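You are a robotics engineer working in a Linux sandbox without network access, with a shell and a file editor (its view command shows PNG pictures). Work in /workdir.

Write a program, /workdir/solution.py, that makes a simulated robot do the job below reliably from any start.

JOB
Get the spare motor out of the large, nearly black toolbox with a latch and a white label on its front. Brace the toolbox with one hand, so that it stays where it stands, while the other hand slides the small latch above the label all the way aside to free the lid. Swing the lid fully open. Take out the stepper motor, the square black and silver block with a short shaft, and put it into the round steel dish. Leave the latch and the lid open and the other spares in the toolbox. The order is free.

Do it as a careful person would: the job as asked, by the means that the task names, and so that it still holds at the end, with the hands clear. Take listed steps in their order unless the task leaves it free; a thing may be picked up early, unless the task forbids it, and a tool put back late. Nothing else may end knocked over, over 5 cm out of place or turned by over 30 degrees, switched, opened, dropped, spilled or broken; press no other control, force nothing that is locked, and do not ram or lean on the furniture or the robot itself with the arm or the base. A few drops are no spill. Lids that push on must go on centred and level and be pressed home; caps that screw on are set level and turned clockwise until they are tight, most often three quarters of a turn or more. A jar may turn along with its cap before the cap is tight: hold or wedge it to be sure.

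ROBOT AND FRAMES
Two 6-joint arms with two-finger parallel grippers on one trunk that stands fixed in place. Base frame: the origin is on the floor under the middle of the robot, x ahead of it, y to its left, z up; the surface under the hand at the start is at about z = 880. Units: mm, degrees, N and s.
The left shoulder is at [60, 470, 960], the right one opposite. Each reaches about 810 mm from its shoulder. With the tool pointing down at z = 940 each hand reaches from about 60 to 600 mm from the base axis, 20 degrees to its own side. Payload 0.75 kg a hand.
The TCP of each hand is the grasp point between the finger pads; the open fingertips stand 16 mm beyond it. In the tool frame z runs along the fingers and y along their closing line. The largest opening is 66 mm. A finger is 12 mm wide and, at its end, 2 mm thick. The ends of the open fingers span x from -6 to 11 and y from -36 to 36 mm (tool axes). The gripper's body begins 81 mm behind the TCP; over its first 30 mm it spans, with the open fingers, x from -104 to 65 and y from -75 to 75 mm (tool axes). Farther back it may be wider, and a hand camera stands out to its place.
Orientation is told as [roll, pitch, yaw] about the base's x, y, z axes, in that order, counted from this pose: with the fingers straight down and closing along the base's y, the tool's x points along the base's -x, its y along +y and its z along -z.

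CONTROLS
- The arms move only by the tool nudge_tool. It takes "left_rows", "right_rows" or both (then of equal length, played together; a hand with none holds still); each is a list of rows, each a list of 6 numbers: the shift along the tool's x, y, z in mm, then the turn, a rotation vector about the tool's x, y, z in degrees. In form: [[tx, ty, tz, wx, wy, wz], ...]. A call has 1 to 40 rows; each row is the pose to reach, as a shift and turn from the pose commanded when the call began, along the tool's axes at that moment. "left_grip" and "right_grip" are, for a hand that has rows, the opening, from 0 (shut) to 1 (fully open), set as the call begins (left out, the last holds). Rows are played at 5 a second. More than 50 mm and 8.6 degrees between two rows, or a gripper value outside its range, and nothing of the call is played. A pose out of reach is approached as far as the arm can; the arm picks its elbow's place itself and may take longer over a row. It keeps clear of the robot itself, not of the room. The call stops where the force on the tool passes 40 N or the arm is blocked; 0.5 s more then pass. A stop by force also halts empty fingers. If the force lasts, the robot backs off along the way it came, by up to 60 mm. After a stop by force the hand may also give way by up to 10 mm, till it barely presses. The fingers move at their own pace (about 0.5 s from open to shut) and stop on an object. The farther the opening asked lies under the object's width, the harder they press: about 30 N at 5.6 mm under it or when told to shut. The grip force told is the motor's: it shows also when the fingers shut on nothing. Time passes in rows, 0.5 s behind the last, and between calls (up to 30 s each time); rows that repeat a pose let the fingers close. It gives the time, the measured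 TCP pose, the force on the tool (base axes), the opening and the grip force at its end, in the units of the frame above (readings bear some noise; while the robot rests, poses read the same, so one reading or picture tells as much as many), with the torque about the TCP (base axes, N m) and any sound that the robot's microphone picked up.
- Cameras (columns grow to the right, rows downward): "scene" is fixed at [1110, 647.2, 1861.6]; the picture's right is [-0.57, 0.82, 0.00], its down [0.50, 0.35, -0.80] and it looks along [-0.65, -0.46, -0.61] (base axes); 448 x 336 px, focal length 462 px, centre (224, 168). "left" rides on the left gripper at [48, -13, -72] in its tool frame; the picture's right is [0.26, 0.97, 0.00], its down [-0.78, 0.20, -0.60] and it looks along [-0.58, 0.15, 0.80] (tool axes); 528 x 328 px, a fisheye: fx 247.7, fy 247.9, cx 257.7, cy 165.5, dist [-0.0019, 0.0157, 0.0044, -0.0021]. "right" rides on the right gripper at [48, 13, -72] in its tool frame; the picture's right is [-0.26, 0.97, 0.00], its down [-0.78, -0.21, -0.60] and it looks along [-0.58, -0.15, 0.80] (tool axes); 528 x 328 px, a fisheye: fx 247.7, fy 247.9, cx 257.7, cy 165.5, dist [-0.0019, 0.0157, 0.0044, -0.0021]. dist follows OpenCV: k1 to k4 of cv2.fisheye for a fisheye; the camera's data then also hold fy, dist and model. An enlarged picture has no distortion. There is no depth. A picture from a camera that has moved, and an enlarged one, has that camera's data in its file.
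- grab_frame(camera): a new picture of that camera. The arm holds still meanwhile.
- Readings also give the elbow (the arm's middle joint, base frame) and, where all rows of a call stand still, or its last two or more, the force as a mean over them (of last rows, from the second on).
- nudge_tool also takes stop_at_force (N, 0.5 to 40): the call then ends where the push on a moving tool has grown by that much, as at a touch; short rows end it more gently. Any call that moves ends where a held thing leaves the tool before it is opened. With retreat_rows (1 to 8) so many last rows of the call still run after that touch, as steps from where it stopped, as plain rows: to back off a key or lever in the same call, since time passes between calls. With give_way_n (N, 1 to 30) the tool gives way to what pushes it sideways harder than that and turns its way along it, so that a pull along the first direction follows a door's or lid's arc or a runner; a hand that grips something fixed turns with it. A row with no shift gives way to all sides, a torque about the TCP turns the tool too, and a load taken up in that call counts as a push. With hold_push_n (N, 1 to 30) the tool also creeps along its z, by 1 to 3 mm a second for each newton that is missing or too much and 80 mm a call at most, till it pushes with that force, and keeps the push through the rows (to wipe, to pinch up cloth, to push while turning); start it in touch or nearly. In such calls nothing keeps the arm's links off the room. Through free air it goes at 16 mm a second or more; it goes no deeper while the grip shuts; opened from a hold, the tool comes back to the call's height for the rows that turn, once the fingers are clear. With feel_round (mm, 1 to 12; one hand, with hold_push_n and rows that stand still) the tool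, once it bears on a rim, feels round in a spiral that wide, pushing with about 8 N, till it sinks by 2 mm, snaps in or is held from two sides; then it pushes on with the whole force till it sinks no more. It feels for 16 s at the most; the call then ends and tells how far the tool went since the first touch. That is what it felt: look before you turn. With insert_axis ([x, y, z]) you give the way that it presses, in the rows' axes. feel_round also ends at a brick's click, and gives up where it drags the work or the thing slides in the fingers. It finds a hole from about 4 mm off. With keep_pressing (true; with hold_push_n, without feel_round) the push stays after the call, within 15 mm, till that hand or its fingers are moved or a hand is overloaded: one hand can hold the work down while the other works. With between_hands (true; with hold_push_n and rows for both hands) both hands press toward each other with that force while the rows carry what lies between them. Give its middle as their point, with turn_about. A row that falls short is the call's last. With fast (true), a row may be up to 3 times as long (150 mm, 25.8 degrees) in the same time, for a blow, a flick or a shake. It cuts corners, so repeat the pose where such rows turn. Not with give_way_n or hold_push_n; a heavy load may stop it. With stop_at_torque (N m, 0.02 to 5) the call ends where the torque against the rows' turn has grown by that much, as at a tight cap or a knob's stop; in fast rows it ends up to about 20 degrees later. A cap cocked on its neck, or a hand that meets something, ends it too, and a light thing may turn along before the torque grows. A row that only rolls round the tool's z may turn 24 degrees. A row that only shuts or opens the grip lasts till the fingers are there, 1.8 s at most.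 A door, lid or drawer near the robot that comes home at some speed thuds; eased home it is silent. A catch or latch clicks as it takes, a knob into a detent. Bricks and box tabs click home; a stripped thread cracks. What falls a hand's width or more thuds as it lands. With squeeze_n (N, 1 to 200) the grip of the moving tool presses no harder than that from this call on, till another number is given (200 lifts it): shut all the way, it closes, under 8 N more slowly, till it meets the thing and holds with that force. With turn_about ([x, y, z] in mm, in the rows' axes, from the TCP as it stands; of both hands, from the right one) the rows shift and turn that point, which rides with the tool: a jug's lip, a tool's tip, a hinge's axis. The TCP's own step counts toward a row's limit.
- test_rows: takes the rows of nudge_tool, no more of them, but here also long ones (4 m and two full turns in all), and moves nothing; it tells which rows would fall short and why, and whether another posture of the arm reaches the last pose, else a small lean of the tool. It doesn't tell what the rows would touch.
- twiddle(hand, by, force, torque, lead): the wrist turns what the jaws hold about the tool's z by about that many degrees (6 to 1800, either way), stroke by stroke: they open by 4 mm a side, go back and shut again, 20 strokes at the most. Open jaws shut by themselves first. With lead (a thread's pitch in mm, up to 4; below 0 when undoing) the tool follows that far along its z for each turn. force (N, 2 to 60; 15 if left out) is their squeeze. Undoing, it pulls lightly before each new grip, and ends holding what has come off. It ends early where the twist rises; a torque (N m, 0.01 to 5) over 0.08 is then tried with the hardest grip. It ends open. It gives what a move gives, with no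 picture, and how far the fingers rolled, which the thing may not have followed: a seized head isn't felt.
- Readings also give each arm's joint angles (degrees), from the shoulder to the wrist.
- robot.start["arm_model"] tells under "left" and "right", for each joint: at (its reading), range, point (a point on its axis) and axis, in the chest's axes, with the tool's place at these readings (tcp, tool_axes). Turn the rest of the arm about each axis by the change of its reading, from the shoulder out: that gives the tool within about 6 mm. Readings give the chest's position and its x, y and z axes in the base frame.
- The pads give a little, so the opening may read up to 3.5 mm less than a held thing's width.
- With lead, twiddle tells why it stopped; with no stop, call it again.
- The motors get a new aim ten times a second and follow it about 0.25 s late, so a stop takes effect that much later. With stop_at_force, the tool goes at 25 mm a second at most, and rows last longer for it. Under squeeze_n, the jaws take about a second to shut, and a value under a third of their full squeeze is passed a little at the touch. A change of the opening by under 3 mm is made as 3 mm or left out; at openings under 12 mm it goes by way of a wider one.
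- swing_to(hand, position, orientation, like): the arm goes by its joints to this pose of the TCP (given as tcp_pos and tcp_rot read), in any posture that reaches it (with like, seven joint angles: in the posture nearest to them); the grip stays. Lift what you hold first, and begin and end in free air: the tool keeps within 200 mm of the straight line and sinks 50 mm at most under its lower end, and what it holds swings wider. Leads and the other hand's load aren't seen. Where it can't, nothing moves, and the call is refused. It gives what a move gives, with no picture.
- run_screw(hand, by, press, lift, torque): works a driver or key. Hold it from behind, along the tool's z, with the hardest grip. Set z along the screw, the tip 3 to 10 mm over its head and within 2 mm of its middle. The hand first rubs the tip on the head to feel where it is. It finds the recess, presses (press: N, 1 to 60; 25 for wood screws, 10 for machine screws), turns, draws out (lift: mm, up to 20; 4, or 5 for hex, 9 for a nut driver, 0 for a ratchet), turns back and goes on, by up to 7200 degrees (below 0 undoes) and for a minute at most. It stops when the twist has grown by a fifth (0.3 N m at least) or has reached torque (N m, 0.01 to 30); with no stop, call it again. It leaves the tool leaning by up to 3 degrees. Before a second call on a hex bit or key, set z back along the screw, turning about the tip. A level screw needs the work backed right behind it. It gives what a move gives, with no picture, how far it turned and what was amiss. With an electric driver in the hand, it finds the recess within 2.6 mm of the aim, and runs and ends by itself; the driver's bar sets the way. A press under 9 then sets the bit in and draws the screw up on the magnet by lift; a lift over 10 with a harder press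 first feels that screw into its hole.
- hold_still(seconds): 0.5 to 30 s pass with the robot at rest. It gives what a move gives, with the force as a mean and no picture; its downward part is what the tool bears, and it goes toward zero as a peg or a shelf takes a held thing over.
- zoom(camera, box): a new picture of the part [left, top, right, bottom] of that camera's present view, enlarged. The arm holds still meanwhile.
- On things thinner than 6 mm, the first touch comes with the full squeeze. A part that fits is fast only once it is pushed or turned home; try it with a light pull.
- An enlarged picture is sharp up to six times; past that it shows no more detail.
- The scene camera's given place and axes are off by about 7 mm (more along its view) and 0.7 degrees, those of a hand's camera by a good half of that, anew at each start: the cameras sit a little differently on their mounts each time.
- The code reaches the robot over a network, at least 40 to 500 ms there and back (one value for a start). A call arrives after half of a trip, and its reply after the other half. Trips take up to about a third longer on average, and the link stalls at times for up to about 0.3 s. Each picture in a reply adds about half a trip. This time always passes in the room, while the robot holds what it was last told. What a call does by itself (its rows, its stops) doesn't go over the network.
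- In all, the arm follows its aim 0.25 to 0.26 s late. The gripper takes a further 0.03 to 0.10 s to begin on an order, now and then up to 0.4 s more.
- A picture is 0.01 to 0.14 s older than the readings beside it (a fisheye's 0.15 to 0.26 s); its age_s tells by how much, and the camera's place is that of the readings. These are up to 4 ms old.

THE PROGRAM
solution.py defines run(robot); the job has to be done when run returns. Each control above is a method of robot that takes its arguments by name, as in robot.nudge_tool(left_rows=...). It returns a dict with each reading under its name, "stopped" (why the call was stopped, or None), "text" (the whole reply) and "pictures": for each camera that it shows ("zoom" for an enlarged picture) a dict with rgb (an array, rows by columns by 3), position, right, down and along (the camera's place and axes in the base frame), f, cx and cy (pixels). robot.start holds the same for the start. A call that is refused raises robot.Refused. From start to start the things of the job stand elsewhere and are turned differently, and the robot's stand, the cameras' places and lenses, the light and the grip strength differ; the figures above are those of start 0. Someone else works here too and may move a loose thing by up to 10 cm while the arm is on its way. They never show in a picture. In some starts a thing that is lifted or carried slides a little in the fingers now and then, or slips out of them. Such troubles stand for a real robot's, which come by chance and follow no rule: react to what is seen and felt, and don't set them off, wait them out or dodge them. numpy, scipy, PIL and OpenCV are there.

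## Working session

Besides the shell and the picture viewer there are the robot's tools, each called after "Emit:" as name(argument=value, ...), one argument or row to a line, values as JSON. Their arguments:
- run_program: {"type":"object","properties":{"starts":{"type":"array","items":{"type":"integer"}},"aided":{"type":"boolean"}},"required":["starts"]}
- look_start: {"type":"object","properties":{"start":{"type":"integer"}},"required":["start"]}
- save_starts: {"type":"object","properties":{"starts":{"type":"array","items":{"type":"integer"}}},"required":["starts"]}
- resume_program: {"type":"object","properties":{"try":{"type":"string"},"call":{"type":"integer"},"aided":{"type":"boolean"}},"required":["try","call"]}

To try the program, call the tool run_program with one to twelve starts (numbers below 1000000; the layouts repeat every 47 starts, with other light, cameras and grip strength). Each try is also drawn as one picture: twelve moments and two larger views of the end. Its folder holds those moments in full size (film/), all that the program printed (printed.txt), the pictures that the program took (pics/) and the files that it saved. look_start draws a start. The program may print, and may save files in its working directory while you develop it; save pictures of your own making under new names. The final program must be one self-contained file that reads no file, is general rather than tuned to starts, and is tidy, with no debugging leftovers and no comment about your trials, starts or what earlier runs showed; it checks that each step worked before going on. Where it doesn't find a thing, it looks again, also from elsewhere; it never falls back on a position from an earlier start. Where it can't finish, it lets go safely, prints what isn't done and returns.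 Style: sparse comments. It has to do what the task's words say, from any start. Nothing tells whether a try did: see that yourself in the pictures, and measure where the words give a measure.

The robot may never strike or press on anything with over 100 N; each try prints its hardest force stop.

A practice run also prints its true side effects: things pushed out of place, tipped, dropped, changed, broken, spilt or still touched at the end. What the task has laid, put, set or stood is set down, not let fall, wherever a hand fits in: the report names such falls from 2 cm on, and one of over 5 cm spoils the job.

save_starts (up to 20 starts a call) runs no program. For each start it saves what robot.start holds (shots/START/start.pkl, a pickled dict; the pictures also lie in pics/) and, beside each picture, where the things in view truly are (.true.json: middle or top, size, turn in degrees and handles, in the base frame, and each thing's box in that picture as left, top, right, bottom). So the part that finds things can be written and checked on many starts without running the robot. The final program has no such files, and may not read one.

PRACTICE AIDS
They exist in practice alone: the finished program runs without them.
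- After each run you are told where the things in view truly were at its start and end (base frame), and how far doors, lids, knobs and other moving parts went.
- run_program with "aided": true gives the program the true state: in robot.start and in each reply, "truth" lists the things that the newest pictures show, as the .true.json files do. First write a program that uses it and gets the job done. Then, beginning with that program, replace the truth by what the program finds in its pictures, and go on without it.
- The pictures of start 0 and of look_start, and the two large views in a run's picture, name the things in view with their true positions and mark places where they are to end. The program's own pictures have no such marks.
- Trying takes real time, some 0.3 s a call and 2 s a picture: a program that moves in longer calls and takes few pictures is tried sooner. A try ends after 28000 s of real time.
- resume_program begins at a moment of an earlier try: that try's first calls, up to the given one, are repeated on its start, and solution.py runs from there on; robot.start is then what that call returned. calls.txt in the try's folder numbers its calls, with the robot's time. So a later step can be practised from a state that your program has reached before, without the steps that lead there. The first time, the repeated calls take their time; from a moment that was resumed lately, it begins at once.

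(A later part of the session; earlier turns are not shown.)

```bash
cd /workdir; sed -n 1,290p src/g_job.py
```

```text
# ---------------------------------------------------------------- the bench

BOX_LOOKOUTS = ((250, 270, 45), (200, 340, 30), (250, 230, 62), (330, 330, 50))  # camera x, y to its own side, azimuth
DISH_LOOKOUTS = ((220, 340, 0), (200, 230, 30), (330, 330, 50))


def tight(room, least, ample):
    return math.inf if room < least else 4 * max(0.0, (ample - room) / (ample - least)) ** 2


def least_costly(options, extra):
    """Of (cost, plan) pairs, the one whose cost and further cost, dearer to reckon, sum least."""
    best = (math.inf, None)
    for cost, plan in sorted(options, key=lambda option: option[0]):
        if cost >= best[0]:
            break
        best = min(best, (cost + extra(plan), plan), key=lambda option: option[0])
    return best


class Bench:
    """Both hands, and what is known of the things before them."""

    def __init__(self, robot):
        self.robot = robot
        self.hands = self.right, self.left = Hand(robot, "right"), Hand(robot, "left")
        self.right.partner, self.left.partner = self.left, self.right
        self.box = self.dish = None
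        self.lid, self.label, self.setbacks, self.views = 0.0, 0.0, 0, []
        self.chance = np.random.default_rng(0)
        self.retreat = None

    def box_blocks(self, hollow=False):
        if self.box is None:
            return []
        return [*(block(self.box, *part) for part in (*(WALLS if hollow else [BODY]), FITTINGS)), block(self.box @ lid_pose(self.lid), *LID)]

    def dish_blocks(self):
        if self.dish is None:
            return []
        r = DISH_RADIUS
        return [block(self.dish @ pose(turn(a * Z)), (-r, -r / 2, 0), (r, r / 2, DISH_HEIGHT)) for a in (0, 45, 90, 135)]

    def around(self):
        return [PRINTER, *self.dish_blocks()]

    def obstacles(self, hand):
        return self.box_blocks() + self.around() + hand.partner.blocks()

    def shaken(self, options):
        """After setbacks the costs are shaken, so that another way gets its turn."""
        return [(cost + 0.7 * max(0, self.setbacks - 1) * self.chance.random(), plan) for cost, plan in options]

    def cheapest(self, options, extra, what):
        cost, plan = least_costly(self.shaken(options), extra)
        if DEBUG: print('plan', what, round(cost, 1))
        if plan is None:
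            raise NoWay(f"found no way {what}")
        return plan

    def go(self, hand, target, pace=40.0):
        goal = hand.posture(target)
        if goal is None:
            raise NoWay(f"the {hand.name} hand cannot reach")
        hand.travel(goal, self.obstacles(hand), pace)

    def withdraw(self):
        """Take a hand that is close to things out again, by the way noted for it."""
        if self.retreat:
            hand, poses = self.retreat
            self.retreat = None
            hand.move(*poses, pace=8, load=0)

    def park(self, hand):
        if not len(hand.cargo):
            hand.opening = OPEN
        if np.abs(hand.q - PARKED).max() > 5:
            hand.travel(PARKED, self.obstacles(hand))

    def look(self, hand, points, margin):
        view = hand.look(points, margin)
        hand.partner.hide_from(view)
        return view

    def scene_view(self):
        reply = self.robot.grab_frame(camera="scene")
        view = View(reply["pictures"]["scene"], camera_pose(reply["pictures"]["scene"]))
        for hand in self.hands:
            hand.hide_from(view)
        if DEBUG: keep(None, view, reply)
        return view

    def anchor(self, hand, view, known, seen):
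        """Take the hand's true pose from where it sees a thing whose pose is known."""
        tool = known @ inv(seen) @ hand.tool
        far, angle = gap(tool, hand.reading)
        if DEBUG: print('  anchor', hand.name, (tool - hand.tool)[:3, 3].round(1), rotvec(tool[:3, :3] @ hand.tool[:3, :3].T).round(1), round(far), round(angle))
        if far > 60 or angle > 14:
            raise Lost("a thing is no longer where it was")
        hand.locate(tool)
        view.camera = hand.tool @ hand.camera

    def fix_on_outline(self, hand):
        view = self.look(hand, apply(self.box, box_corners(self.lid)), 0.25)
        quality, seen = find_box(view, self.lid, near(self.box, 60, 10), yaw_of(self.box) + np.arange(-12, 13, 4))
        if DEBUG: print('  outline', round(quality, 2))
        if quality < 0.5:
            raise Lost("the toolbox is not where it was")
        self.anchor(hand, view, self.box, seen)
        return view

    def calibrate(self, hand):
        for change in (0, 22, -22):
            if not hand.calibrated:
                if change:
                    hand.travel(PARKED + (change, 0, 0, 0, 0, 0), self.obstacles(hand))
                hand.calibrate()

    # ---- finding the toolbox and the dish

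    def look_out(self, x, y, azimuth):
        for hand in self.hands:
            hand.locate(hand.reading)
            self.go(hand, placed(aimed(azimuth * hand.side, 62), hand.camera[:3, 3], (x, 30 - y * hand.side, 1300)))
        views = [(hand.look_around(), hand) for hand in self.hands]
        self.views += [view for view, _ in views]
        return views

    def sight_box(self, view, hand, lids):
        """The toolbox as one camera has it: the view, and for each lid angle the fit's quality, pose and evidence."""
        if self.box is None or lids == [0]:
            places, yaws = BENCH[BENCH[:, 0] > 270], range(0, 180, 8)
        else:
            places, yaws = near(self.box, 150), yaw_of(self.box) + np.arange(-40, 41, 8)
        fits = [find_box(view, lid, places, yaws) for lid in lids]
        quality, box = max(fits, key=lambda fit: fit[0])
        if quality > 0.45 and hand:
            view = self.look(hand, apply(box, box_corners(max(lids))), 0.15)
            fits = [max(fit_box(view, box, lid), find_box(view, lid, near(box, 48), yaw_of(box) + np.arange(-8, 9, 8)),
                        key=lambda fit: fit[0]) for lid in lids]
        if DEBUG: print('  sight', hand and hand.name, [round(float(v[0]), 2) for v in fits], [round(box_evidence(view, v[1], l)) for v, l in zip(fits, lids) if v[0]], box is not None and (box[:3, 3].round().tolist(), round(yaw_of(box))))
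        return view, {lid: (quality, box, box_evidence(view, box, lid) if quality else 0) for lid, (quality, box) in zip(lids, fits)}

    def settle_box(self, sightings, lids):
        lid = max(lids, key=lambda lid: sum(max(fits[lid][2], 0) for _, fits in sightings) + 25 * (lid in (0, LID_OPEN)))
        quality, best, _ = max((fits[lid] for _, fits in sightings), key=lambda fit: fit[0])
        if quality < 0.62:
            return False
        boxes, weights, label = [], [], 0.0
        for view, fits in sightings:
            quality, box, _ = fits[lid]
            if quality > 0.58 and gap(box, best)[0] < 80 and abs(wrap(yaw_of(box) - yaw_of(best), 180)) < 15:
                box = box if box[:3, 0] @ best[:3, 0] > 0 else box @ REVERSED
                label += label_evidence(view, box) - label_evidence(view, box @ REVERSED)
                boxes.append(levelled(view, box))
                weights.append(quality - 0.5)
        box = boxes[0]
        for k in range(1, len(boxes)):
            box = blend(box, boxes[k], weights[k] / sum(weights[:k + 1]))
        if DEBUG: print('  label', round(label, 1), len(boxes), 'lid', lid)
        self.box, self.lid, self.label = box @ REVERSED if lids == [0] and label < 0 else box, lid, abs(label)
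        return True

    def find_front(self):
        """Face a long side of the toolbox, to tell by the label whether it is the front."""
        eyes = [((x / 120) ** 2 + ((abs(y) - 260) / 60) ** 2, apply(self.box, (x, y, 270)))
                for x, y in grid((-120, 0, 120), (-260, -200, 200, 260))]
        view = self.fix_on_outline(self.take_viewpoint(apply(self.box, corners(*BODY)), eyes))
        label = label_evidence(view, self.box) - label_evidence(view, self.box @ REVERSED)
        if DEBUG: print('  front', round(label, 2))
        if abs(label) < 0.25:
            raise Lost("did not find the toolbox's label")
        self.box = self.box if label > 0 else self.box @ REVERSED

    def sight_dish(self, view, hand):
        quality, dish = find_dish(view, BENCH[distances(BENCH, self.box_blocks()) > 45])
        if quality > 0.3 and hand:
            view = self.look(hand, apply(dish, circle(DISH_RADIUS, DISH_HEIGHT, 8)[:, 0]), 0.5)
            view.hide(apply(self.box, corners(BODY[0], LID[1])))
            quality, dish = find_dish(view, near(dish, 40, 6))
        if DEBUG: print('  dish', hand and hand.name, round(quality, 2), dish is not None and dish[:3, 3].round())
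        return quality, dish

    def settle_dish(self, sightings, least):
        quality, dish = max(sightings, key=lambda fit: fit[0])
        if quality > least:
            self.dish = flat_pose(*np.mean([d[:2, 3] for q, d in sightings if q > least - 0.1 and gap(d, dish)[0] < 70], 0), 0)
        return quality > least

    def survey(self, lids):
        """Find the toolbox, with its lid at one of these angles, and the dish."""
        self.views = []
        for lookout in np.roll(BOX_LOOKOUTS, -(self.setbacks // 3), 0):
            views = self.look_out(*lookout)
            sightings = [self.sight_box(view, hand, lids) for view, hand in views]
            if self.settle_box(sightings, lids) or self.settle_box(sightings + [self.sight_box(self.scene_view(), None, lids)], lids):
                break
        else:
            raise Failed("did not find the toolbox")
        dishes = [self.sight_dish(view, hand) for view, hand in views]
        for lookout in DISH_LOOKOUTS:
            if self.settle_dish(dishes, 0.68):
                break
            dishes += [self.sight_dish(view, hand) for view, hand in self.look_out(*lookout)]
        else:
            if not self.settle_dish(dishes + [self.sight_dish(self.scene_view(), None)], 0.5):
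                raise Failed("did not find the dish")
        if lids == [0] and self.label < 0.45 + 0.3 * self.setbacks:
            self.find_front()

    def take_viewpoint(self, points, eyes):
        """Bring a hand to where these points show, and give that hand; eyes are (cost, place of the camera)."""
        options = []
        for hand, (cost, eye) in itertools.product(self.hands, eyes):
            for aside, dip, roll in itertools.product((-40, 0, 40), (30, 45, 60, 75, 90), range(-135, 136, 45)):
                T = placed(aimed(hand.bearing(eye) + aside, dip, roll), hand.camera[:3, 3], eye)
                effort = hand.effort([T])
                if effort < math.inf:
                    options.append((cost + effort + tight(hand.sees(T, points), 2, 30) + (roll / 150) ** 2 + (aside / 80) ** 2, (hand, T)))
        things = self.box_blocks() + self.around()
        hand, T = self.cheapest(options, lambda plan: tight(plan[0].room([plan[1]], things), 35, 70), "to get a view")
        self.park(hand.partner)
        self.go(hand, T)
        return hand


# ---------------------------------------------------------------- latch and lid

LATCH_TIP = np.array([-1.3, OPEN / 2, TIP_Z])
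LATCH_LINE = np.array([0, -72.0, 85.0])
BRACE_FORCE = 28.0
BRACE_STANCES = {(58, 0): 0.6, (66, 0): 0.0, (74, 0): 0.0,  # dip and roll: cost
                 **{(dip, roll): cost for dip, cost in ((12, 3.0), (20, 1.8), (28, 0.8), (36, 0.4), (45, 0.2)) for roll in (-90, 90)}}
OVERLOAD = 37.0


def lowest_tip(R):
    """The opening and the point of the tool to press with: both tips together, or the back of the lower one.
    The fingers' narrow sides are slippery."""
    if abs(R[2, 1]) < 0.1:
        return 0.0, TIP
    return OPEN, TIP - np.sign(R[2, 1]) * (OPEN / 2 + 1) * Y


class Brace:
    """A hand that presses on the lid and meets a push from the side."""

    def __init__(self, hand, tip):
        self.hand, self.tip, self.rest = hand, tip, hand.q
        self.press, self.counter = BRACE_FORCE, np.zeros(6)

    def give(self, force):
        return self.hand.give(self.rest, self.tip) @ force

    def bear_down(self):
        """Press harder in steps, and less hard after a force stop."""
        self.counter = np.zeros(6)
        while True:
            try:
                for part in (0.3, 0.55, 0.8, 1):
                    self.hand.hold(self.rest, self.give(-part * self.press * Z))
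                    self.rest = self.hand.q if part == 0.3 else self.rest
                break
            except Stopped:
                self.press -= 3
                if self.press < 12:
                    raise
        if DEBUG: print('   bear', round(self.press), self.hand.force, self.drift().round(1), true_box())
        self.rest = self.hand.q

    def drift(self):
        return apply(self.hand.fk(self.hand.q), self.tip) - apply(self.hand.fk(self.rest), self.tip)

    def holds(self):
        drift = self.drift()
        return drift[2] > -4 and np.linalg.norm(drift) < 14

    def meet(self, push, direction):
        """Push back with the soft joints; shoulder and elbow are stiff enough."""
        force = np.clip(0.4 * push + 0.7 * max(0.0, self.drift() @ direction - 0.7), 0, 12) * (push > 0)
        counter = self.give(-force * direction) * (1, 0, 0, 1, 0, 1)
        if np.linalg.norm(self.hand.levers(self.rest, self.tip).T @ np.radians(counter - self.counter)) > 0.002:
            self.counter = counter
            self.hand.hold(self.rest, self.give(-self.press * Z) + counter)


class Opener(Bench):
    def __init__(self, robot):
```

```bash
cd /workdir; sed -n 291,520p src/g_job.py
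```

```text
        super().__init__(robot)
        self.unlatched, self.lid_tries = False, 0

    def at(self, R, tool_point, box_point):
        return self.box @ placed(R, tool_point, box_point)

    def facing(self, R, box_point, distance, aside=0.0):
        """A pose that has this point of the toolbox in the camera's free field."""
        return self.at(R, np.array([48 - 0.24 * distance, aside, distance - 72]), box_point)

    def fix_on_label(self, hand, margin=0.35):
        view = hand.look(apply(self.box, np.r_[LABEL, corners((-14, -74, 73), (40, -63, 96))]), margin)
        seen = find_label(view, self.box)
        if seen is None:
            raise Lost("the label is not where it was")
        self.anchor(hand, view, self.box, seen)
        return view

    # ---- latch

    def on_latch(self, R, x, out=0.0):
        return self.at(R, LATCH_TIP, LATCH_LINE + (x, -out, 0))

    def latch_poses(self, R):
        return [self.facing(R, (5, -63, 48), 215), self.facing(R, (12, -66, 60), 150), self.on_latch(R, -24, 6), self.on_latch(R, 27)]

    def brace_poses(self, stance, spot):
        R = aimed(*stance)
        on_lid = [self.at(R, lowest_tip(R)[1], spot + off) for off in (30 * Z - 30 * R[:, 2], 0, -12 * Z)]
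        lookout = aimed(stance[0], np.clip(stance[1], 28, 42), stance[2] or -90)
        return [self.facing(lookout, (spot[0] / 3, 0, 70), 280, -140 * np.sign(lookout[2, 1])), *on_lid]

    def brace_options(self, hand):
        options = []
        for x, y in itertools.product((-99, -87, -72, -50, -25, 0, 25, 50, 72, 87, 99), (-42, -22, 0, 25, 46)):
            spot = np.array([x, y, LID[1][2]])
            straight = hand.bearing(apply(self.box, spot)) - yaw_of(self.box)
            overhang = max(0.0, 290 - apply(self.box, spot)[0])
            for aside, (dip, roll) in itertools.product((-32, -16, 0, 16, 32), BRACE_STANCES):
                stance = (straight + aside, dip, roll)
                cost = (x / 74) ** 6 + ((y + 60) / 30) ** 2 + (aside / 45) ** 2 + BRACE_STANCES[dip, roll] + (overhang / 15) ** 2
                options.append((cost + hand.effort(self.brace_poses(stance, spot)), (stance, spot)))
        return [option for option in options if option[0] < math.inf]

    def plan_brace(self, hand, R, options):
        helper = hand.partner
        busy = self.around() + [b for T in self.latch_poses(R) for b in hand.blocks(hand.posture(T))]

        def crowding(plan):
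            poses, opening = self.brace_poses(*plan), lowest_tip(aimed(*plan[0]))[0]
            cost = 0.0
            for T, things, behind, least, ample in ((poses[2], busy, None, 18, 45), (poses[2], self.box_blocks(), 60, 5, 18)):
                cost += tight(helper.room([T], things, opening, behind), least, ample) if cost < math.inf else 0
            return cost + (tight(helper.room(poses[:2], busy, OPEN), 18, 35) if cost < math.inf else 0)

        return least_costly(options, crowding)

    def plan_latch(self):
        braces = {hand: self.shaken(self.brace_options(hand)) for hand in self.hands}
        floor = {hand: min((cost for cost, _ in braces[hand]), default=math.inf) for hand in self.hands}
        options, chosen, along = [], {}, self.box[:3, 0]
        for hand, azimuth, dip in itertools.product(self.hands, range(22, 87, 7), (12, 18, 25, 31, 37, 44)):
            R = aimed(azimuth, dip)
            cost = hand.effort(self.latch_poses(R)) + ((azimuth - 78) / 20) ** 2 + ((dip - 37) / 14) ** 2
            if cost < math.inf:
                reading = np.linalg.norm(hand.drag(hand.posture(self.on_latch(R, 24)), along) + 10 * along)
                options.append((cost + (max(0.0, reading - 27) / 4) ** 2 + floor[hand.partner], (hand, azimuth, dip)))

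        def further(plan):
            hand, R = plan[0], aimed(*plan[1:])
            cost = tight(hand.room(self.latch_poses(R), self.around(), OPEN), 6, 35)
            if cost == math.inf or len(chosen) >= 8 and any(chosen.values()):
                return math.inf
            more, chosen[plan] = self.plan_brace(hand, R, braces[hand.partner])
            return cost + more - floor[hand.partner]

        plan = self.cheapest(options, further, "to the latch with the toolbox braced")
        return plan[0], aimed(*plan[1:]), *chosen[plan]

    def push_latch(self, hand, R, brace, offset):
        """Push the thumb ridge in short steps, harder as needed, until the latch is at its end; the bracing hand pushes back."""
        along, start = self.box[:3, 0], offset - RIDGE_HALF
        hand.move(self.on_latch(R, start - 23, 16))
        hand.settle(self.on_latch(R, start - 21, 6), 2.0, 6)
        for back in (17, 13, 9):
            hand.move(self.on_latch(R, start - back, 5.5), pace=5)
        idle = hand.felt(LATCH_TIP, along)
        hand.move(self.on_latch(R, start - 6, 1), pace=2, load=0)
        softness = 1000 * np.radians(hand.give(hand.q, LATCH_TIP) @ along) @ hand.levers(hand.q, LATCH_TIP) @ along
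        step = np.clip(1.8 * softness, 1.1, 2.2)
        place, push, sliding, stuck = apply(inv(self.box) @ hand.tool, LATCH_TIP), 0.0, [], 0
        if DEBUG: print('  latch start', place.round(1), round(idle, 1), round(softness, 2))
        for _ in range(70):
            hand.move(self.on_latch(R, place[0] + step), pace=20, load=hand.give(hand.q, LATCH_TIP) @ along * (push + 0.3))
            before, place = place, apply(inv(self.box) @ hand.tool, LATCH_TIP)
            push = max(0.1, hand.felt(LATCH_TIP, along) - idle)
            if not brace.holds() or place[0] < start - 18:
                break
            brace.meet(push, along)
            if DEBUG: print('   latch %.1f %.1f %.1f F%.1f r%.0f' % (*place, push, np.linalg.norm(hand.force)), 'brace %.1f %.1f %.1f' % tuple(brace.drift() @ self.box[:3, :3]), 'c%.1f p%.0f r%.0f' % (brace.counter[0], brace.press, np.linalg.norm(brace.hand.force)), true_box())
            stuck = stuck + 1 if place[0] - before[0] < 0.4 * step else 0
            if not stuck and place[0] > start + 5:
                sliding.append(push)
            beyond = place[0] - brace.drift() @ along - (LATCH_TRAVEL - RIDGE_HALF)
            home = stuck and push > np.median(sliding or [math.inf]) + (5 if beyond < -2.5 else 2.5 if stuck == 1 else 1.2)
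            if home or beyond > 6 or push > 26 or np.linalg.norm(hand.force) > OVERLOAD:
                break
        for left in (0.6, 0.25):
            hand.move(self.on_latch(R, place[0] - 1), pace=20, load=hand.give(hand.q, LATCH_TIP) @ along * push * left)
            brace.meet(push * left * (left > 0.5), along)

    def work_latch(self, hand, R, brace):
        """Push and look in turn, until the latch is seen at its end."""
        offset = 0.0
        for pushes_left in range(4, -1, -1):
            before, offset = offset, latch_offset(self.fix_on_label(hand), self.box)
            if DEBUG: print('  offset', offset, true_box()); stage('latched')
            if offset > LATCH_TRAVEL - 0.6 or min(before, offset) > LATCH_TRAVEL - 2:
                return
            if not pushes_left:
                raise Failed("the latch is not all the way aside")
            try:
                self.push_latch(hand, R, brace, offset)
            except Stopped:
                brace.press -= 2
                brace.bear_down()
            x = apply(inv(self.box) @ hand.tool, LATCH_TIP)[0]
            hand.move(self.on_latch(R, x - 7, 4), self.on_latch(R, x - 14, 25), pace=6)
            if not brace.holds():
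                raise Lost("the bracing hand slipped")
            brace.meet(0.0, X)
            hand.move(self.latch_poses(R)[1])

    def slide_latch(self):
        hand, R, stance, spot = self.plan_latch()
        helper = hand.partner
        if DEBUG: stage('latch'); print('latch', hand.name, describe(R), 'brace', np.round(stance), spot)
        far, close = self.latch_poses(R)[:2]
        lookout, above, on_lid, _ = self.brace_poses(stance, spot)
        self.go(helper, lookout)
        self.go(hand, far)
        self.fix_on_label(hand, 0.6)
        self.fix_on_outline(helper)
        hand.move(close)
        if latch_offset(self.fix_on_label(hand), self.box) < LATCH_TRAVEL - 0.6:
            helper.opening, tip = lowest_tip(aimed(*stance))
            self.go(helper, above, 25)
            try:
                if not helper.touch_down(on_lid, 20):
                    raise Lost("the bracing hand did not meet the lid")
                brace = Brace(helper, tip)
                brace.bear_down()
                self.work_latch(hand, R, brace)
            finally:
                helper.hold(helper.q)
                helper.move(shifted(helper.tool, 12 * (Z - helper.tool[:3, 2])), above, pace=10)
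                hand.move(far)
        self.unlatched = True
        self.park(helper)

    # ---- lid

    def under_lid(self, R, angle, lid_point):
        """A pose with the lower fingertip, by its corner nearest to the toolbox, at a point of the lid."""
        tip = np.array([TIP_X + 5 * np.clip(R[1, 0] / 0.15, -1, 1), -np.sign(R[2, 1]) * OPEN / 2, TIP_Z])
        return self.at(R, tip, apply(lid_pose(angle), lid_point))

    def lid_poses(self, R, x):
        aside, label = -np.sign(R[2, 1]) * OPEN / 2, LABEL.mean(0)
        return [self.facing(R, label, 235, 1.6 * aside), self.facing(R, label, 180, 1.2 * aside), self.under_lid(R, 0, (x, -64, 82)),
                *(self.under_lid(R, angle, (x, -45, z)) for angle, z in ((22, 78), (60, 88), (LID_OPEN + 2, 88)))]

    def lip_lookout(self, hand, R, x):
        """Cost and pose of the place nearest to the lip from which the label still shows."""
        lip, things = self.lid_poses(R, x)[2], self.box_blocks() + self.around()
        shifts = grid(range(-30, 91, 10), range(-90, -29, 10), range(-20, 31, 10)) @ self.box[:3, :3].T
        margins = hand.sees(lip, apply(self.box, outline(LABEL, (5, 2, 5, 2))[:, 0]) - shifts[:, None])
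        options = [(np.linalg.norm(shift) / 30 + tight(margin, 8, 26) / 4, shifted(lip, shift)) for shift, margin in zip(shifts, margins)]
        return least_costly(sorted(options, key=lambda option: option[0])[:25],
                            lambda T: math.inf if hand.effort([T]) == math.inf else tight(hand.room([T], things, OPEN), 14, 22) / 4)

    def plan_lid(self):
        options = []
        for hand, azimuth, dip, roll, x in itertools.product(self.hands, range(34, 147, 8), (8, 14, 20, 26), (-90, 90), (-48, -60, -72)):
            R = aimed(azimuth, dip, roll)
            cost = hand.effort(self.lid_poses(R, x)) + ((azimuth - 90) / 30) ** 2 + ((dip - 18) / 10) ** 2 + ((x + 56) / 20) ** 2
            options.append((cost, (hand, R, x)))

        def further(plan):
            cost = tight(plan[0].room(self.lid_poses(*plan[1:])[:3], self.around(), OPEN), 8, 30)
            return cost + (0.4 * min(self.lip_lookout(*plan)[0], 5) if cost < math.inf else 0)

        return self.cheapest(options, further, "to the lid's lip")

    def open_lid(self):
        """Raise the lid by its lip, then reach under it and push it over to its stop."""
        hand, R, x = self.plan_lid()
        if DEBUG: stage('lid'); print('lid', hand.name, describe(R), x)
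        far, close = self.lid_poses(R, x)[:2]
        self.park(hand.partner)
        self.go(hand, far)
        self.fix_on_label(hand, 0.6)
        hand.move(close)
        self.fix_on_label(hand)
        closest = self.lip_lookout(hand, R, x)[1]
        if closest is not None:
            hand.move(closest, pace=10)
            with contextlib.suppress(Lost):
                self.fix_on_label(hand, 0.2)

        def at(angle, y, z):
            return self.under_lid(R, angle, (x, y, z))

        start, under = max(self.lid - 6, 0), -64 + 2 * min(self.lid_tries, 3)
        self.lid_tries += 1
        try:
            hand.move(at(start, -92, 82))
            if start < 20:
                hand.settle(at(start, -73, 82), pace=8)
                hand.settle(at(start, under, 82), pace=4)
                hand.move(*[at(angle, under, 90) for angle in np.arange(start, 25, 2)], pace=4, load=0)
                hand.move(at(24, -66, 76), pace=6)
                start = 22
            hand.move(at(start, -45, 78), pace=6)
            hand.move(*[at(angle, -45, 88) for angle in np.arange(start + 2, 90, 3)], pace=7)
            hand.move(*[at(angle, -45, 88) for angle in (90, 92, 94, LID_OPEN, LID_OPEN + 2)], pace=3, load=0)
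            if DEBUG: print('   lid end', apply(inv(self.box @ lid_pose(96)) @ hand.tool @ inv(at(96, -45, 88)) @ self.box @ lid_pose(96), (x, -45, 88)).round(1))
            self.lid = LID_OPEN
        finally:
            hand.move(shifted(hand.tool, -20 * self.box[:3, 1]), shifted(hand.tool, -70 * self.box[:3, 1]), pace=10)
```

```bash
cd /workdir; cat src/h_fetch.py src/i_main.py src/x1.py src/x2.py
```

```text
# ---------------------------------------------------------------- the motor's way to the dish

PINCH = np.array([2.5, 0, TIP_Z - 7])
SHAFT_GRIPS = ((1.0, 22.0, 12.0), (1.8, 16.0, 13.0), (3.0, 15.0, 15.5))  # cost, opening, height over the face
BODY_OPENING = 58.0


class Grasp:
    """A way to take the motor. The fingers close level but for the cant, which the motor will follow."""

    def __init__(self, hand, motor, opening, point, azimuth, dip, roll, cant=0):
        self.hand, self.opening, self.dip, self.roll = hand, opening, dip, roll
        R = aimed(azimuth, dip, roll)
        self.pose = placed(R @ turn(cant * X), PINCH, point)
        self.held = inv(placed(R, PINCH, point)) @ motor

    def set_downs(self, place):
        """(cost, pose) of ways to stand the motor at this place."""
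        for aside, lean in itertools.product((0, -25, 25, -55, 55), (0, 8, -8, -15, -22)):
            R = aimed(self.hand.bearing(place) + aside, self.dip + lean, self.roll)
            T = placed(R, apply(self.held, MOTOR_MIDDLE), place + (18 + 0.25 * abs(lean)) * Z)
            yield self.hand.effort([T, shifted(T, 30 * Z)]) + (lean / 9) ** 2 + (aside / 120) ** 2, T

    def raised(self, T, shift):
        T = shifted(T, shift)
        return self.hand.eased(T, apply(T @ self.held, MOTOR_MIDDLE))


class Fetcher(Opener):
    def __init__(self, robot):
        super().__init__(robot)
        self.motor = self.grasp = self.trace = None
        self.laid = False

    def middle(self):
        return apply(self.motor, MOTOR_MIDDLE)

    def top(self):
        """The frame of the motor's upper side."""
        return pose(turn(yaw_of(self.motor) * Z), self.middle() + 18 * Z)

    def in_box(self):
        return bool(distances([self.middle()], [block(self.box, *BODY)])[0] < 0)

    def in_dish(self):
        return np.linalg.norm((self.middle() - self.dish[:3, 3])[:2]) < DISH_RADIUS - 18

    # ---- finding it

    def floor(self, places):
        """The places, dropped onto the table or the floor of the toolbox or the dish."""
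        places = np.array(places, float) * (1, 1, 0) + TABLE * Z
        boxed = distances(places + 44 * Z, [block(self.box, *BODY)]) < 0
        dished = np.linalg.norm(places - self.dish[:3, 3], axis=1) < DISH_RADIUS
        return places + (FLOOR * boxed + DISH_FLOOR * dished)[:, None] * Z

    def sight_motor(self, view, around, reach, fallen=False):
        """The motor near this place: in the stance it is known to have, else upright or, if it may have fallen, on a side."""
        places = near(pose(p=around), reach, 3)
        floors = self.floor(places[np.abs(distances(places + 44 * Z, [block(self.box, *BODY)]) + 1) > 12])
        known = [] if self.motor is None else [self.motor]
        if known and lying(self.motor):
            quality, motor = find_lying(view, floors, yaw_of(self.motor) + np.array([-8, 0, 8]))
        else:
            quality, motor = find_standing(view, floors, known)
        if fallen:
            bright = np.median(view.at(view.against_wood[0], apply(motor, 0.7 * face_edges(5)[:, 0]), 0)) > -0.5
            fit, on_side = find_lying(view, floors, range(0, 360, 15))
            quality, motor = max((quality * bright, motor), (fit - 0.08, on_side), key=lambda fit: fit[0])
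        if DEBUG: print('  motor', round(quality, 2), lying(motor), apply(inv(self.box), motor[:3, 3]).round(1), round(wrap(yaw_of(motor) - yaw_of(self.box), 90)))
        if quality < 0.6:
            raise Lost("the motor is not where it was")
        return motor

    def look_into_box(self, x):
        points = apply(self.box, corners((x - 54, -60, 40), (x + 54, 64, 40)))
        eyes = [((dx / 70) ** 2 + (y / 70) ** 2 + ((z - 290) / 100) ** 2, apply(self.box, (x + dx, y, z)))
                for dx, y, z in grid((-50, 0, 50), (-80, -40, 0), (250, 310))]
        hand = self.take_viewpoint(points, eyes)
        self.fix_on_outline(hand)
        view = self.look(hand, points, 0.2)
        seen = self.sight_motor(view, apply(self.box, (x, 0, 0)), 85)
        rise = (TABLE + FLOOR + 36 - seen[2, 3]) * Z
        view.camera, seen = shifted(view.camera, rise), shifted(seen, rise)
        quality, box = fit_body(view, self.box, self.lid, seen[:3, 3])
        if DEBUG: print('  body', round(quality, 2), apply(inv(box), seen[:3, 3]).round(1))
        seen = self.box @ inv(box) @ seen if quality > 0.7 else seen
        self.motor = flat_pose(*seen[:2, 3], yaw_of(seen), TABLE + FLOOR + 36)

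    def look_at_table(self, around, reach):
        points = near(pose(p=around), reach / 2, reach / 2) + 20 * Z
        eyes = [((x * x + y * y) / 120 ** 2, np.r_[around[:2], TABLE] + (x, y, 290)) for x, y in grid((-120, -60, 0), (-120, -60, 0, 60, 120))]
        hand = self.take_viewpoint(points, eyes)
        if np.linalg.norm((around - self.dish[:3, 3])[:2]) < DISH_RADIUS + 30:
            self.fix_on_dish(hand)
        view = self.look(hand, points, 0.6)
        seen = self.sight_motor(view, around, reach, fallen=True)
        middle = apply(seen, MOTOR_MIDDLE)
        self.motor = resting(view.on_level(view.project(middle), self.floor([middle])[0, 2] + 18), yaw_of(seen), lying(seen))

    def seek(self):
        """Look for the motor where it was last, then in the toolbox and farther around."""
        if DEBUG: stage('seek')
        looks = [(self.look_into_box, x) for x in (-58, 55)]
        if self.trace is not None:
            outside = distances([np.r_[self.trace[:2], TABLE + 44]], [block(self.box, *BODY)])[0]
            looks = looks if outside < 100 else []
            looks.insert(2 * (outside < 0), (self.look_at_table, self.trace, 110))
            looks += [(self.look_at_table, self.trace + 130 * heading(a), 110) for a in range(0, 360, 72)]
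        for look, *where in looks:
            try:
                return look(*where)
            except Stopped:
                raise
            except Failed:
                continue
        raise Lost("did not find the motor")

    # ---- planning

    def grasps(self, hand):
        """(cost, grasp) by the shaft or by the body. The ends of a lying motor are taken above its shaft."""
        straight, cants = hand.bearing(self.middle()), (0, -6, 6, -12, 12)
        if lying(self.motor):
            ways = [(BODY_OPENING, self.middle() + (3 if a % 180 else 12) * Z, yaw_of(self.motor) + a, cant, 0 if a % 180 else 1.5)
                    for a, cant in itertools.product(range(0, 360, 90), cants)]
        else:
            ways = [(BODY_OPENING, self.middle(), yaw_of(self.motor) + a, 0, 0) for a in range(0, 360, 90)]
            ways += [(opening, apply(self.motor, height * Z), straight + aside, cant, cost)
                     for (cost, opening, height), aside, cant in itertools.product(SHAFT_GRIPS, range(-90, 91, 10), cants)]
        for dip, roll, (opening, point, azimuth, cant, cost) in itertools.product(range(90, 44, -5), (0, 180), ways):
            yield cost + ((90 - dip) / 32) ** 2 + (cant / 9) ** 2, Grasp(hand, self.motor, opening, point, azimuth, dip, roll, cant)

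    def over_motor(self, grasp, height):
        """A pose for looking at the motor, with the fingertips about so far above it."""
        distance, top = 88 + height / -grasp.pose[2, 2], self.top()[:3, 3]
        return grasp.hand.eased(placed(grasp.pose[:3, :3], np.array([48 - 0.24 * distance, 0, distance - 72]), top), top)

    def pick_poses(self, grasp):
        """Two poses to look from, the last before the grasp, and those of the lift."""
        T, inward = grasp.pose, np.zeros(3)
        if self.in_box():
            inward = np.r_[0.3 * (apply(self.box, (math.copysign(58, apply(inv(self.box), self.middle())[0]), 0, 0)) - self.middle())[:2], 0]
        return [self.over_motor(grasp, 125), self.over_motor(grasp, 70), shifted(T, -28 * T[:3, 2]),
                shifted(T, 16 * Z), grasp.raised(T, 45 * Z + inward), grasp.raised(T, 80 * Z + inward), grasp.raised(T, 112 * Z + inward)]

    def dish_spots(self):
        return [(0, self.dish[:3, 3] + DISH_FLOOR * Z)]

    def bare_spots(self):
        """(cost, place) of bare spots on the table that the left hand reaches."""
        spots = grid(np.arange(280, 560, 30), np.arange(-200, 370, 30), [TABLE])
        patch = near(pose(), 55, 11) - TABLE * Z
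        wood = np.max([view.at(view.woody, spots[:, None] + patch, 0) for view in self.views], 0).mean(1)
        room = distances(spots + 20 * Z, self.box_blocks() + self.around())
        far = np.linalg.norm((spots - self.left.shoulder)[:, :2], axis=1)
        costs = [tight(r, 55, 130) + 30 * (1 - w) + (max(0, f - 540) / 70) ** 2 for w, r, f in zip(wood, room, far)]
        return [(cost, spot) for cost, spot in zip(costs, spots) if cost < 9]

    def put_options(self, grasp, places):
        """The ways to stand the motor at these (cost, place) pairs, and how to reckon their further cost."""
        hand, things = grasp.hand, grown(self.box_blocks() + self.around(), 15)

        def further(T):
            return tight(hand.room([T], things, grasp.opening, behind=55), 3, 30) + 0.1 * hand.effort([T, *(grasp.raised(T, z * Z) for z in (50, 85))])

        return [(cost + more, T) for cost, place in places for more, T in grasp.set_downs(place)], further

    def plan_put(self, grasp, places):
        return self.cheapest(*self.put_options(grasp, places), "to set the motor down")

    def plan_pick(self):
        spots = [(cost + 2.5, spot) for cost, spot in self.bare_spots()]
        things = self.box_blocks(hollow=True) + self.around()
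        if not self.in_box():
            things = grown(things, 12)
        face = apply(self.top(), face_edges(5)[:, 0])
        onward = {}

        def further(grasp):
            hand = grasp.hand
            cost = tight(hand.room([grasp.pose], things, grasp.opening), 1, 10)
            if cost == math.inf:
                return cost
            poses = self.pick_poses(grasp)
            if hand.effort(poses) == math.inf:
                return math.inf
            stance = (hand, grasp.dip, grasp.roll)
            if stance not in onward:
                places = [(c, spot + 20 * heading(hand.bearing(spot))) for c, spot in self.dish_spots()]
                places += [(c, spot) for c, spot in spots if hand is self.right and np.linalg.norm(spot - hand.shoulder) < 760]
                onward[stance] = least_costly(*self.put_options(grasp, places))[0]
            hidden = sum(weight * blocked((T @ hand.camera)[:3, 3], face, things, 1).mean() for T, weight in zip(poses, (0.3, 1)))
            return (cost + 0.5 * hand.effort(poses) + onward[stance] + 5 * hidden + gap(poses[1], grasp.pose)[1] / 12
                    + tight(hand.room(poses[2:], things, grasp.opening), 1, 6) + tight(hand.room(poses[:2], things, OPEN), 5, 18))

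        options = [(cost + 0.5 * hand.effort([grasp.pose]), grasp) for hand in self.hands for cost, grasp in self.grasps(hand)]
        return self.cheapest(options, further, "to take the motor")

    # ---- taking and carrying it

    def fix_on_motor(self, hand, reach):
        view = self.look(hand, apply(self.top(), corners((-reach, -reach, 0), (reach, reach, 0))), 0.3 + 0.2 * lying(self.motor))
        eye = view.camera[:3, 3]
        for low, high in WALLS:
            if blocked(eye, apply(self.top(), 1.4 * face_edges(3)[:, 0]), [block(self.box, low, high)], 1).any():
                view.hide(apply(self.box, corners(low, high)), 2 * view.scale(self.middle()))
        seen = self.sight_motor(view, self.middle(), reach)
        twist = wrap(yaw_of(self.motor) - yaw_of(seen), 90)
        if DEBUG: print('  shift', (self.motor - seen)[:3, 3].round(1), round(twist, 1))
        if abs(twist) > 10:
            raise Lost("the motor is turned")
        hand.locate(placed(turn(twist * Z), seen[:3, 3], self.motor[:3, 3]) @ hand.tool)

    def pick(self):
        grasp = self.plan_pick()
        hand = grasp.hand
        if DEBUG: stage('pick'); print('pick', hand.name, grasp.opening, describe(grasp.pose[:3, :3]), round(hand.room([grasp.pose], self.box_blocks(True), grasp.opening), 1))
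        far, close, before, *lift = self.pick_poses(grasp)
        self.park(hand.partner)
        self.go(hand, far)
        if self.in_box():
            with contextlib.suppress(Lost):
                self.fix_on_outline(hand)
        with contextlib.suppress(*[Lost] * self.in_box()):
            self.fix_on_motor(hand, 45)
        hand.settle(close, 2.5, 10)
        self.fix_on_motor(hand, 27)
        hand.grip(grasp.opening)
        self.retreat = hand, [before, close]
        hand.settle(before, 1.2, 6)
        hand.settle(blend(before, grasp.pose, 0.6), 1.2, 4)
        hand.move(grasp.pose, pace=3, load=0)
        if DEBUG: print('  at grasp', (hand.tool - grasp.pose)[:3, 3].round(1))
        self.grasp, self.laid, hand.cargo = grasp, False, apply(grasp.held, MOTOR_HULL)
        hand.grip(0.0, 5)
        if DEBUG: print('  width', hand.width)
        self.check_hold()
        for k, T in enumerate(lift):
            self.retreat = hand, lift[k:]
            hand.move(T, pace=7, load=0)
        self.retreat = None

    def check_hold(self):
        hand = self.grasp.hand
        if hand.width < (25 if self.grasp.opening == BODY_OPENING else 1.0):
            raise Lost("the motor is not in the fingers")
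        self.motor = hand.tool @ self.grasp.held
        self.trace = self.middle()

    def fix_on_dish(self, hand):
        view = self.look(hand, apply(self.dish, circle(DISH_RADIUS, DISH_HEIGHT, 8)[:, 0]), 0.45)
        view.hide(apply(self.box, corners(BODY[0], LID[1])))
        quality, seen = find_dish(view, near(self.dish, 130, 6))
        if DEBUG: print('  dish', round(quality, 2), seen is not None and (seen - self.dish)[:3, 3].round())
        if quality < 0.35:
            raise Lost("the dish is not where it was")
        self.dish = flat_pose(*seen[:2, 3], 0)

    def set_down(self, target):
        hand = self.grasp.hand
        self.retreat = hand, [self.grasp.raised(target, 75 * Z)]
        hand.move(self.grasp.raised(target, 50 * Z), pace=8, load=0)
        self.check_hold()
        if not hand.touch_down(target, 25) or hand.tool[2, 3] > target[2, 3] + 20:
            raise Lost("the motor does not come to rest where it should")
        if DEBUG: print('  down', (hand.tool - target)[:3, 3].round(1), hand.width)
        self.check_hold()
        hand.hold(hand.q)
        self.laid = True
        back = shifted(hand.tool, -45 * hand.tool[:3, 2])
        self.retreat = hand, [back, hand.eased(shifted(back, 40 * Z), back[:3, 3])]
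        self.let_go()
        self.withdraw()

    def let_go(self):
        hand, opening = self.grasp.hand, self.grasp.opening
        self.motor, self.grasp, hand.cargo = None, None, hand.cargo[:0]
        hand.grip(opening)

    def put_at(self, target):
        hand = self.grasp.hand
        if DEBUG: print('put', describe(target[:3, :3]), target[:3, 3].round())
        self.go(hand, self.grasp.raised(target, 75 * Z), 20)
        self.set_down(target)
        self.park(hand)

    def put_aside(self):
        self.put_at(self.plan_put(self.grasp, self.bare_spots()))

    def put(self):
        """Stand the motor in the dish, or, where this hand cannot, on the table for the other one."""
        grasp, hand = self.grasp, self.grasp.hand
        if DEBUG: stage('put')
        self.check_hold()
        try:
            self.go(hand, grasp.raised(self.plan_put(grasp, self.dish_spots()), 85 * Z), 25)
            self.check_hold()
            self.fix_on_dish(hand)
            target = self.plan_put(grasp, self.dish_spots())
        except NoWay:
            self.setbacks += 1
            self.put_aside()
        else:
            self.put_at(target)


# ---------------------------------------------------------------- the job

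LID_ANGLES = [LID_OPEN, 80, 62, 44, 22, 0]
SETBACKS, STEPS = 10, 60


class Job(Fetcher):
    def __init__(self, robot):
        super().__init__(robot)
        self.surveyed = self.opened = False

    def undone(self):
        states = {"the latch is not aside": self.unlatched, "the lid is not fully open": self.opened,
                  "the motor is not in the dish": self.laid and self.motor is not None and self.in_dish()}
        return [text for text, done in states.items() if not done]

    def take_stock(self):
        if DEBUG: stage('survey')
        for hand in self.hands:
            self.calibrate(hand)
        self.survey(LID_ANGLES if self.lid_tries else [0])
        self.unlatched &= self.lid > 0 or not self.lid_tries
        self.surveyed, self.opened = True, self.lid == LID_OPEN
        if DEBUG: check(self)

    def step(self):
        if self.grasp:
            self.put()
        elif not self.surveyed:
            self.take_stock()
        elif not self.unlatched:
            self.slide_latch()
        elif not self.opened:
            self.open_lid()
            self.take_stock()
            if not self.opened:
                raise Failed("the lid did not come fully open")
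        elif self.motor is None:
            self.seek()
        else:
            self.pick()

    def recover(self):
        """Set the motor down if it is held, get clear of things, and forget what may have changed."""
        self.surveyed = False
        if self.grasp:
            hand = self.grasp.hand
            hand.hold(hand.q)
            try:
                self.check_hold()
            except Lost:
                self.trace = apply(hand.tool @ self.grasp.held, MOTOR_MIDDLE)
                self.let_go()
        self.withdraw()
        if self.grasp:
            self.put_aside()
        self.motor = None
        for hand in self.hands:
            self.park(hand)

    def work(self):
        troubles = (Failed, self.robot.Refused)
        for _ in range(STEPS):
            if self.surveyed and not self.undone() or self.setbacks > SETBACKS:
                break
            try:
                self.step()
            except troubles as trouble:
                print("Setback:", trouble)
                self.setbacks += 1
                for _ in range(3):
                    with contextlib.suppress(*troubles):
                        self.recover()
                        break
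        if self.grasp:
            with contextlib.suppress(*troubles):
                self.put_aside()
        for hand in self.hands:
            with contextlib.suppress(*troubles):
                self.park(hand)
        print("Not done: " + "; ".join(self.undone()) if self.undone() else "Done: the toolbox is open and the motor is in the dish.")


def run(robot):
    Job(robot).work()

DEBUG=True
LOG=[];KEPT=[];JOB=None;STAGE=['start']
np.set_printoptions(suppress=True,precision=2,linewidth=170)
def describe(R):
    z=R[:,2];az=math.degrees(math.atan2(z[1],z[0]));dip=math.degrees(math.asin(np.clip(-z[2],-1,1)))
    return round(az),round(dip),round(rotvec(aimed(az,dip).T@R)[2])
TRUTH={};FIRST={}
def note(reply):
    for t in reply.get('truth') or []: TRUTH[t['name']]=t;FIRST.setdefault(t['name'],t)
def true_box():
    if 'spares case' not in TRUTH: return ''
    a,b=FIRST['spares case'],TRUTH['spares case'];d=turn(-a['yaw']*Z)@np.subtract(b['centre'],a['centre'])
    return 'T %.0f %.0f %.0f L%s'%(d[0],d[1],wrap(b['yaw']-a['yaw']),TRUTH.get('spares case latch',{}).get('now'))
def log(h,reply):
    note(reply)
    LOG.append((h.name,h.q,h.ik(h.aim,h.q),h.lead.copy(),h.force,reply[h.name+'_ft_torque'],reply['stopped']))
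    if reply['stopped'] or 'short' in reply['text'] or reply.get('sound'): print('REPLY',h.name,reply['stopped'],reply.get('sound'),h.width,h.force)
def keep(h,view,reply):
    note(reply)
    KEPT.append(dict(stage=STAGE[0],hand=h.name if h else 'scene',pic=reply['pictures'].get('zoom') or reply['pictures']['scene'],camera=view.camera,hidden=view.hidden.copy(),tool=h.tool if h else None,reading=h.reading if h else None,width=h.width if h else None,truth=reply.get('truth'),box=JOB.box,dish=JOB.dish,lid=JOB.lid,qs=[k.q for k in JOB.hands]))
def stage(s): STAGE[0]=s;print('==',s)
def dump():
    import pickle,zlib
    for k in KEPT:
        k['pic']=dict(k['pic']);k['pic']['rgb']=cv2.imencode('.png',np.asarray(k['pic']['rgb']))[1];k['hidden']=cv2.imencode('.png',k['hidden'])[1]
    pickle.dump(KEPT,open('kept.pkl','wb'));pickle.dump(LOG,open('log.pkl','wb'))
SETBACKS=6
def prime(robot):
    r=robot.hold_still(seconds=0.5);r['pictures']={n:robot.grab_frame(camera=n)['pictures'][n] for n in('left','right')};robot.start=r
def check(j):
    print('SURVEY box',j.box[:2,3].round(),round(yaw_of(j.box)),'dish',j.dish[:2,3].round(),'lid',j.lid)
def run(robot):
    import io,contextlib,traceback
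    global JOB
    buf=io.StringIO()
    with contextlib.redirect_stdout(buf):
        try: JOB=Job(robot);JOB.work()
        except Exception as e: traceback.print_exc(file=buf);print(repr(e))
        finally: dump()
    s=buf.getvalue();open('out.txt','w').write(s);L=s.splitlines();print('|'.join([l[:60] for l in L[:-1] if l.startswith('Setback')]+L[-1:]))
```

```bash
cd /workdir; grep -v '   latch ' runs/037_start132/out.txt | cut -c1-170 | head -80; echo; grep '   latch ' runs/037_start132/out.txt | cut -c1-120 | awk 'NR%2==0' | head -70
```

```text
== survey
calib right [-0.3  4.   5.2] [1. 1.]
calib left [-4.8 -4.9  2.8] [0.97 1.  ]
  sight right [0.84] [99] ([585.0, 26.0, 909.0], 28)
  sight left [0.96] [151] ([585.0, 42.0, 875.0], 30)
  label 0.6 2 lid 0
  dish right 0.79 [326. 124. 895.]
  dish left 0.66 [313. 128. 871.]
SURVEY box [557.  26.] 30 dish [319. 126.] lid 0
plan to the latch with the toolbox braced 19.0
== latch
latch right (29, 25, 0) brace [-73.  36. -90.] [  0 -22 105]
  anchor right [ 3.8 10.6  4.8] [ 2.1 -0.6  2.8] 12 4
  outline 0.73
  anchor left [-13.9  -5.2  -9.2] [ 0.4 -0.8  0.3] 17 1
  anchor right [-0.1 -3.3 -3.7] [-0.7  0.9  0.4] 9 4
   bear 28 [-12.9  11.4  18.2] [-0.7  1.2 -1.1] T 0 0 0 L0.0
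  anchor right [ 0.1 -0.3 -0.1] [-0.  -0.   0.1] 9 4
  offset 1.0 T 0 0 0 L0.0
== latched
  latch start [ -7.2 -73.8  85.5] 0.0 0.38
REPLY left stopped in row 2 (left hand): the force on the tool passed its limit at 40 N (the readings are from after the stop); the commanded pose is now the measured one
   bear 26 [ 4.  -3.3 18.2] [-1.2  1.4 -1.4] T 0 1 1 L1.5
  anchor right [ 0.2 -0.8  0.2] [ 0.1 -0.2 -0.2] 8 3
  offset 11.5 T 0 1 1 L1.5
== latched
  latch start [  2.7 -72.8  83.2] 0.2 0.39
REPLY left stopped in row 2 (left hand): the force on the tool passed its limit at 40 N (the readings are from after the stop); the commanded pose is now the measured one
   bear 24 [ 3.3 -1.8 16.7] [-0.9  0.9 -1.2] T 1 2 1 L1.8
  anchor right [-0.8 -1.5 -0.2] [-0.   0.1 -0.3] 6 3
  offset 3.0 T 0 2 1 L1.8
== latched
  latch start [ -6.1 -72.8  82.6] -0.6 0.39
  anchor right [ 0.3 -1.6 -0.2] [-0.1 -0.  -0.4] 5 3
  offset 19.25 T 0 4 1 L11.7
== latched
  latch start [ 11.4 -72.4  84.7] 0.5 0.39
  anchor right [-0.4 -1.6 -0.2] [ 0.   0.1 -0.2] 3 3
  offset 20.25 T 1 5 2 L21.3
== latched
Setback: the latch is not all the way aside
== survey
  sight right [0.89] [104] ([581.0, 34.0, 909.0], 29)
  sight left [0.98] [153] ([582.0, 49.0, 875.0], 30)
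  label 0.6 2 lid 0
  dish right 0.79 [325. 125. 896.]
  dish left 0.7 [313. 128. 872.]
plan to get a view 1.1
  outline 0.7
  anchor left [-15.4  -4.2  -2.5] [-1.3  1.5  2.1] 16 3
  front 0.56
SURVEY box [554.  33.] 31 dish [319. 126.] lid 0
plan to the latch with the toolbox braced 18.2
== latch
latch right (29, 25, 0) brace [-73.  36.  90.] [  0 -22 105]
  anchor right [ 3.6 10.7  5. ] [ 2.1 -0.5  2.6] 12 3
  outline 0.81
  anchor left [15.2 10.   4.4] [-1.6  1.2 -2.1] 10 4
  anchor right [-28.1 -22.1  -4.2] [-0.9  1.  -4.6] 28 2
   bear 28 [ 6.6 -5.3 27.3] [-0.8  1.6 -1.3] T 27 18 6 L21.3
  anchor right [-1.9 -1.4 -0.1] [-0.  -0.  -0.3] 30 3
  offset 24.0 T 27 18 6 L21.3
== latched
  latch start [ 15.9 -72.4  85.1] 0.4 0.38
Setback: the label is not where it was
== survey
  sight right [0.64] [102] ([599.0, 81.0, 909.0], 49)
  sight left [0.93] [96] ([593.0, 96.0, 879.0], 51)
  label 0.5 2 lid 0
  dish right 0.79 [326. 125. 895.]
  dish left 0.74 [314. 126. 869.]
plan to get a view 0.5
  outline 0.86
  anchor left [-0.2  4.6  7.9] [-2.2  1.8  1.2] 9 3
  front 0.57
SURVEY box [574.  83.] 51 dish [320. 126.] lid 0
plan to the latch with the toolbox braced inf
Setback: found no way to the latch with the toolbox braced
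== survey
  sight right [0.55] [56] ([599.0, 77.0, 919.0], 50)

   latch -4.8 -73.4 85.7 F0.1 r21 brace 0.2 -0.0 -0.1 c0.0 p28 r25 T 0 0 0 L0.0
   latch -1.2 -73.6 86.2 F0.1 r21 brace 0.2 0.0 -0.1 c0.0 p28 r25 T 0 0 0 L0.0
   latch 0.6 -73.4 85.5 F0.5 r23 brace 0.2 0.0 -0.1 c0.0 p28 r25 T 0 0 0 L0.0
   latch 1.7 -73.0 83.8 F3.4 r22 brace 0.5 0.4 -0.5 c0.3 p28 r33 T 0 0 0 L0.8
   latch -3.9 -73.0 84.5 F2.0 r20 brace -0.0 0.5 0.0 c0.2 p24 r39 T 1 3 1 L1.8
   latch -2.4 -72.9 85.7 F2.9 r17 brace -0.0 0.6 0.0 c0.2 p24 r34 T 1 3 1 L1.8
   latch 0.0 -72.9 85.6 F3.9 r20 brace -0.2 0.7 0.0 c0.4 p24 r19 T 1 3 1 L1.8
   latch 2.3 -72.1 86.1 F5.2 r18 brace -0.2 1.0 0.1 c0.4 p24 r18 T 1 3 1 L1.8
   latch 3.6 -71.9 85.5 F7.4 r28 brace -0.2 1.4 -0.1 c0.7 p24 r26 T 1 3 1 L2.7
   latch 5.6 -72.1 86.6 F8.0 r29 brace -0.1 1.5 -0.1 c0.7 p24 r24 T 1 3 1 L4.7
   latch 8.7 -72.4 84.9 F7.3 r29 brace -0.2 1.7 -0.2 c0.7 p24 r23 T 1 3 1 L7.7
   latch 12.8 -72.6 84.9 F5.1 r27 brace -0.0 1.8 -0.2 c0.5 p24 r15 T 1 3 1 L11.6
   latch 18.5 -74.2 85.9 F0.1 r23 brace -0.2 2.2 0.0 c0.1 p24 r15 T 1 4 1 L11.7
   latch 22.2 -73.2 84.9 F0.1 r25 brace -0.0 2.6 -0.0 c0.1 p24 r16 T 1 4 1 L11.7
   latch 26.0 -73.1 85.8 F0.1 r25 brace -0.0 2.6 -0.0 c0.1 p24 r16 T 1 4 1 L11.7
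   latch 29.7 -73.4 84.9 F0.1 r25 brace -0.1 2.7 -0.0 c0.1 p24 r16 T 0 4 1 L11.7
   latch 12.6 -71.7 84.4 F0.1 r24 brace -0.1 3.3 -0.0 c0.1 p24 r19 T 0 4 1 L11.7
   latch 13.3 -71.5 84.4 F2.3 r7 brace -0.2 3.4 -0.2 c0.2 p24 r27 T 0 4 1 L11.9
   latch 15.1 -72.4 85.2 F2.6 r29 brace 0.0 3.4 -0.1 c0.4 p24 r16 T 0 4 1 L13.2
   latch 15.8 -71.5 84.9 F4.0 r28 brace 0.1 3.4 0.0 c0.4 p24 r17 T 0 4 2 L14.0
   latch 17.6 -71.3 85.1 F3.5 r29 brace 0.2 3.4 0.0 c0.4 p24 r17 T 1 5 2 L15.4
   latch 19.0 -71.3 84.5 F4.8 r28 brace 0.2 3.4 0.0 c0.4 p24 r17 T 1 5 2 L16.7
   latch 20.5 -71.8 85.3 F4.1 r30 brace 0.4 3.5 0.0 c0.4 p24 r17 T 1 5 2 L18.2
   latch 21.6 -72.1 86.7 F3.8 r30 brace 0.4 3.5 0.0 c0.4 p24 r17 T 1 5 2 L19.1
   latch 23.3 -72.3 85.1 F2.8 r31 brace 0.6 3.5 0.0 c0.4 p24 r17 T 2 5 2 L20.6
   latch 27.4 -74.4 85.9 F0.1 r24 brace 0.5 3.6 -0.0 c0.1 p24 r22 T 2 5 2 L21.3
   latch 31.6 -73.0 86.5 F0.1 r27 brace 0.8 3.7 0.1 c0.1 p24 r22 T 1 5 2 L21.3
```

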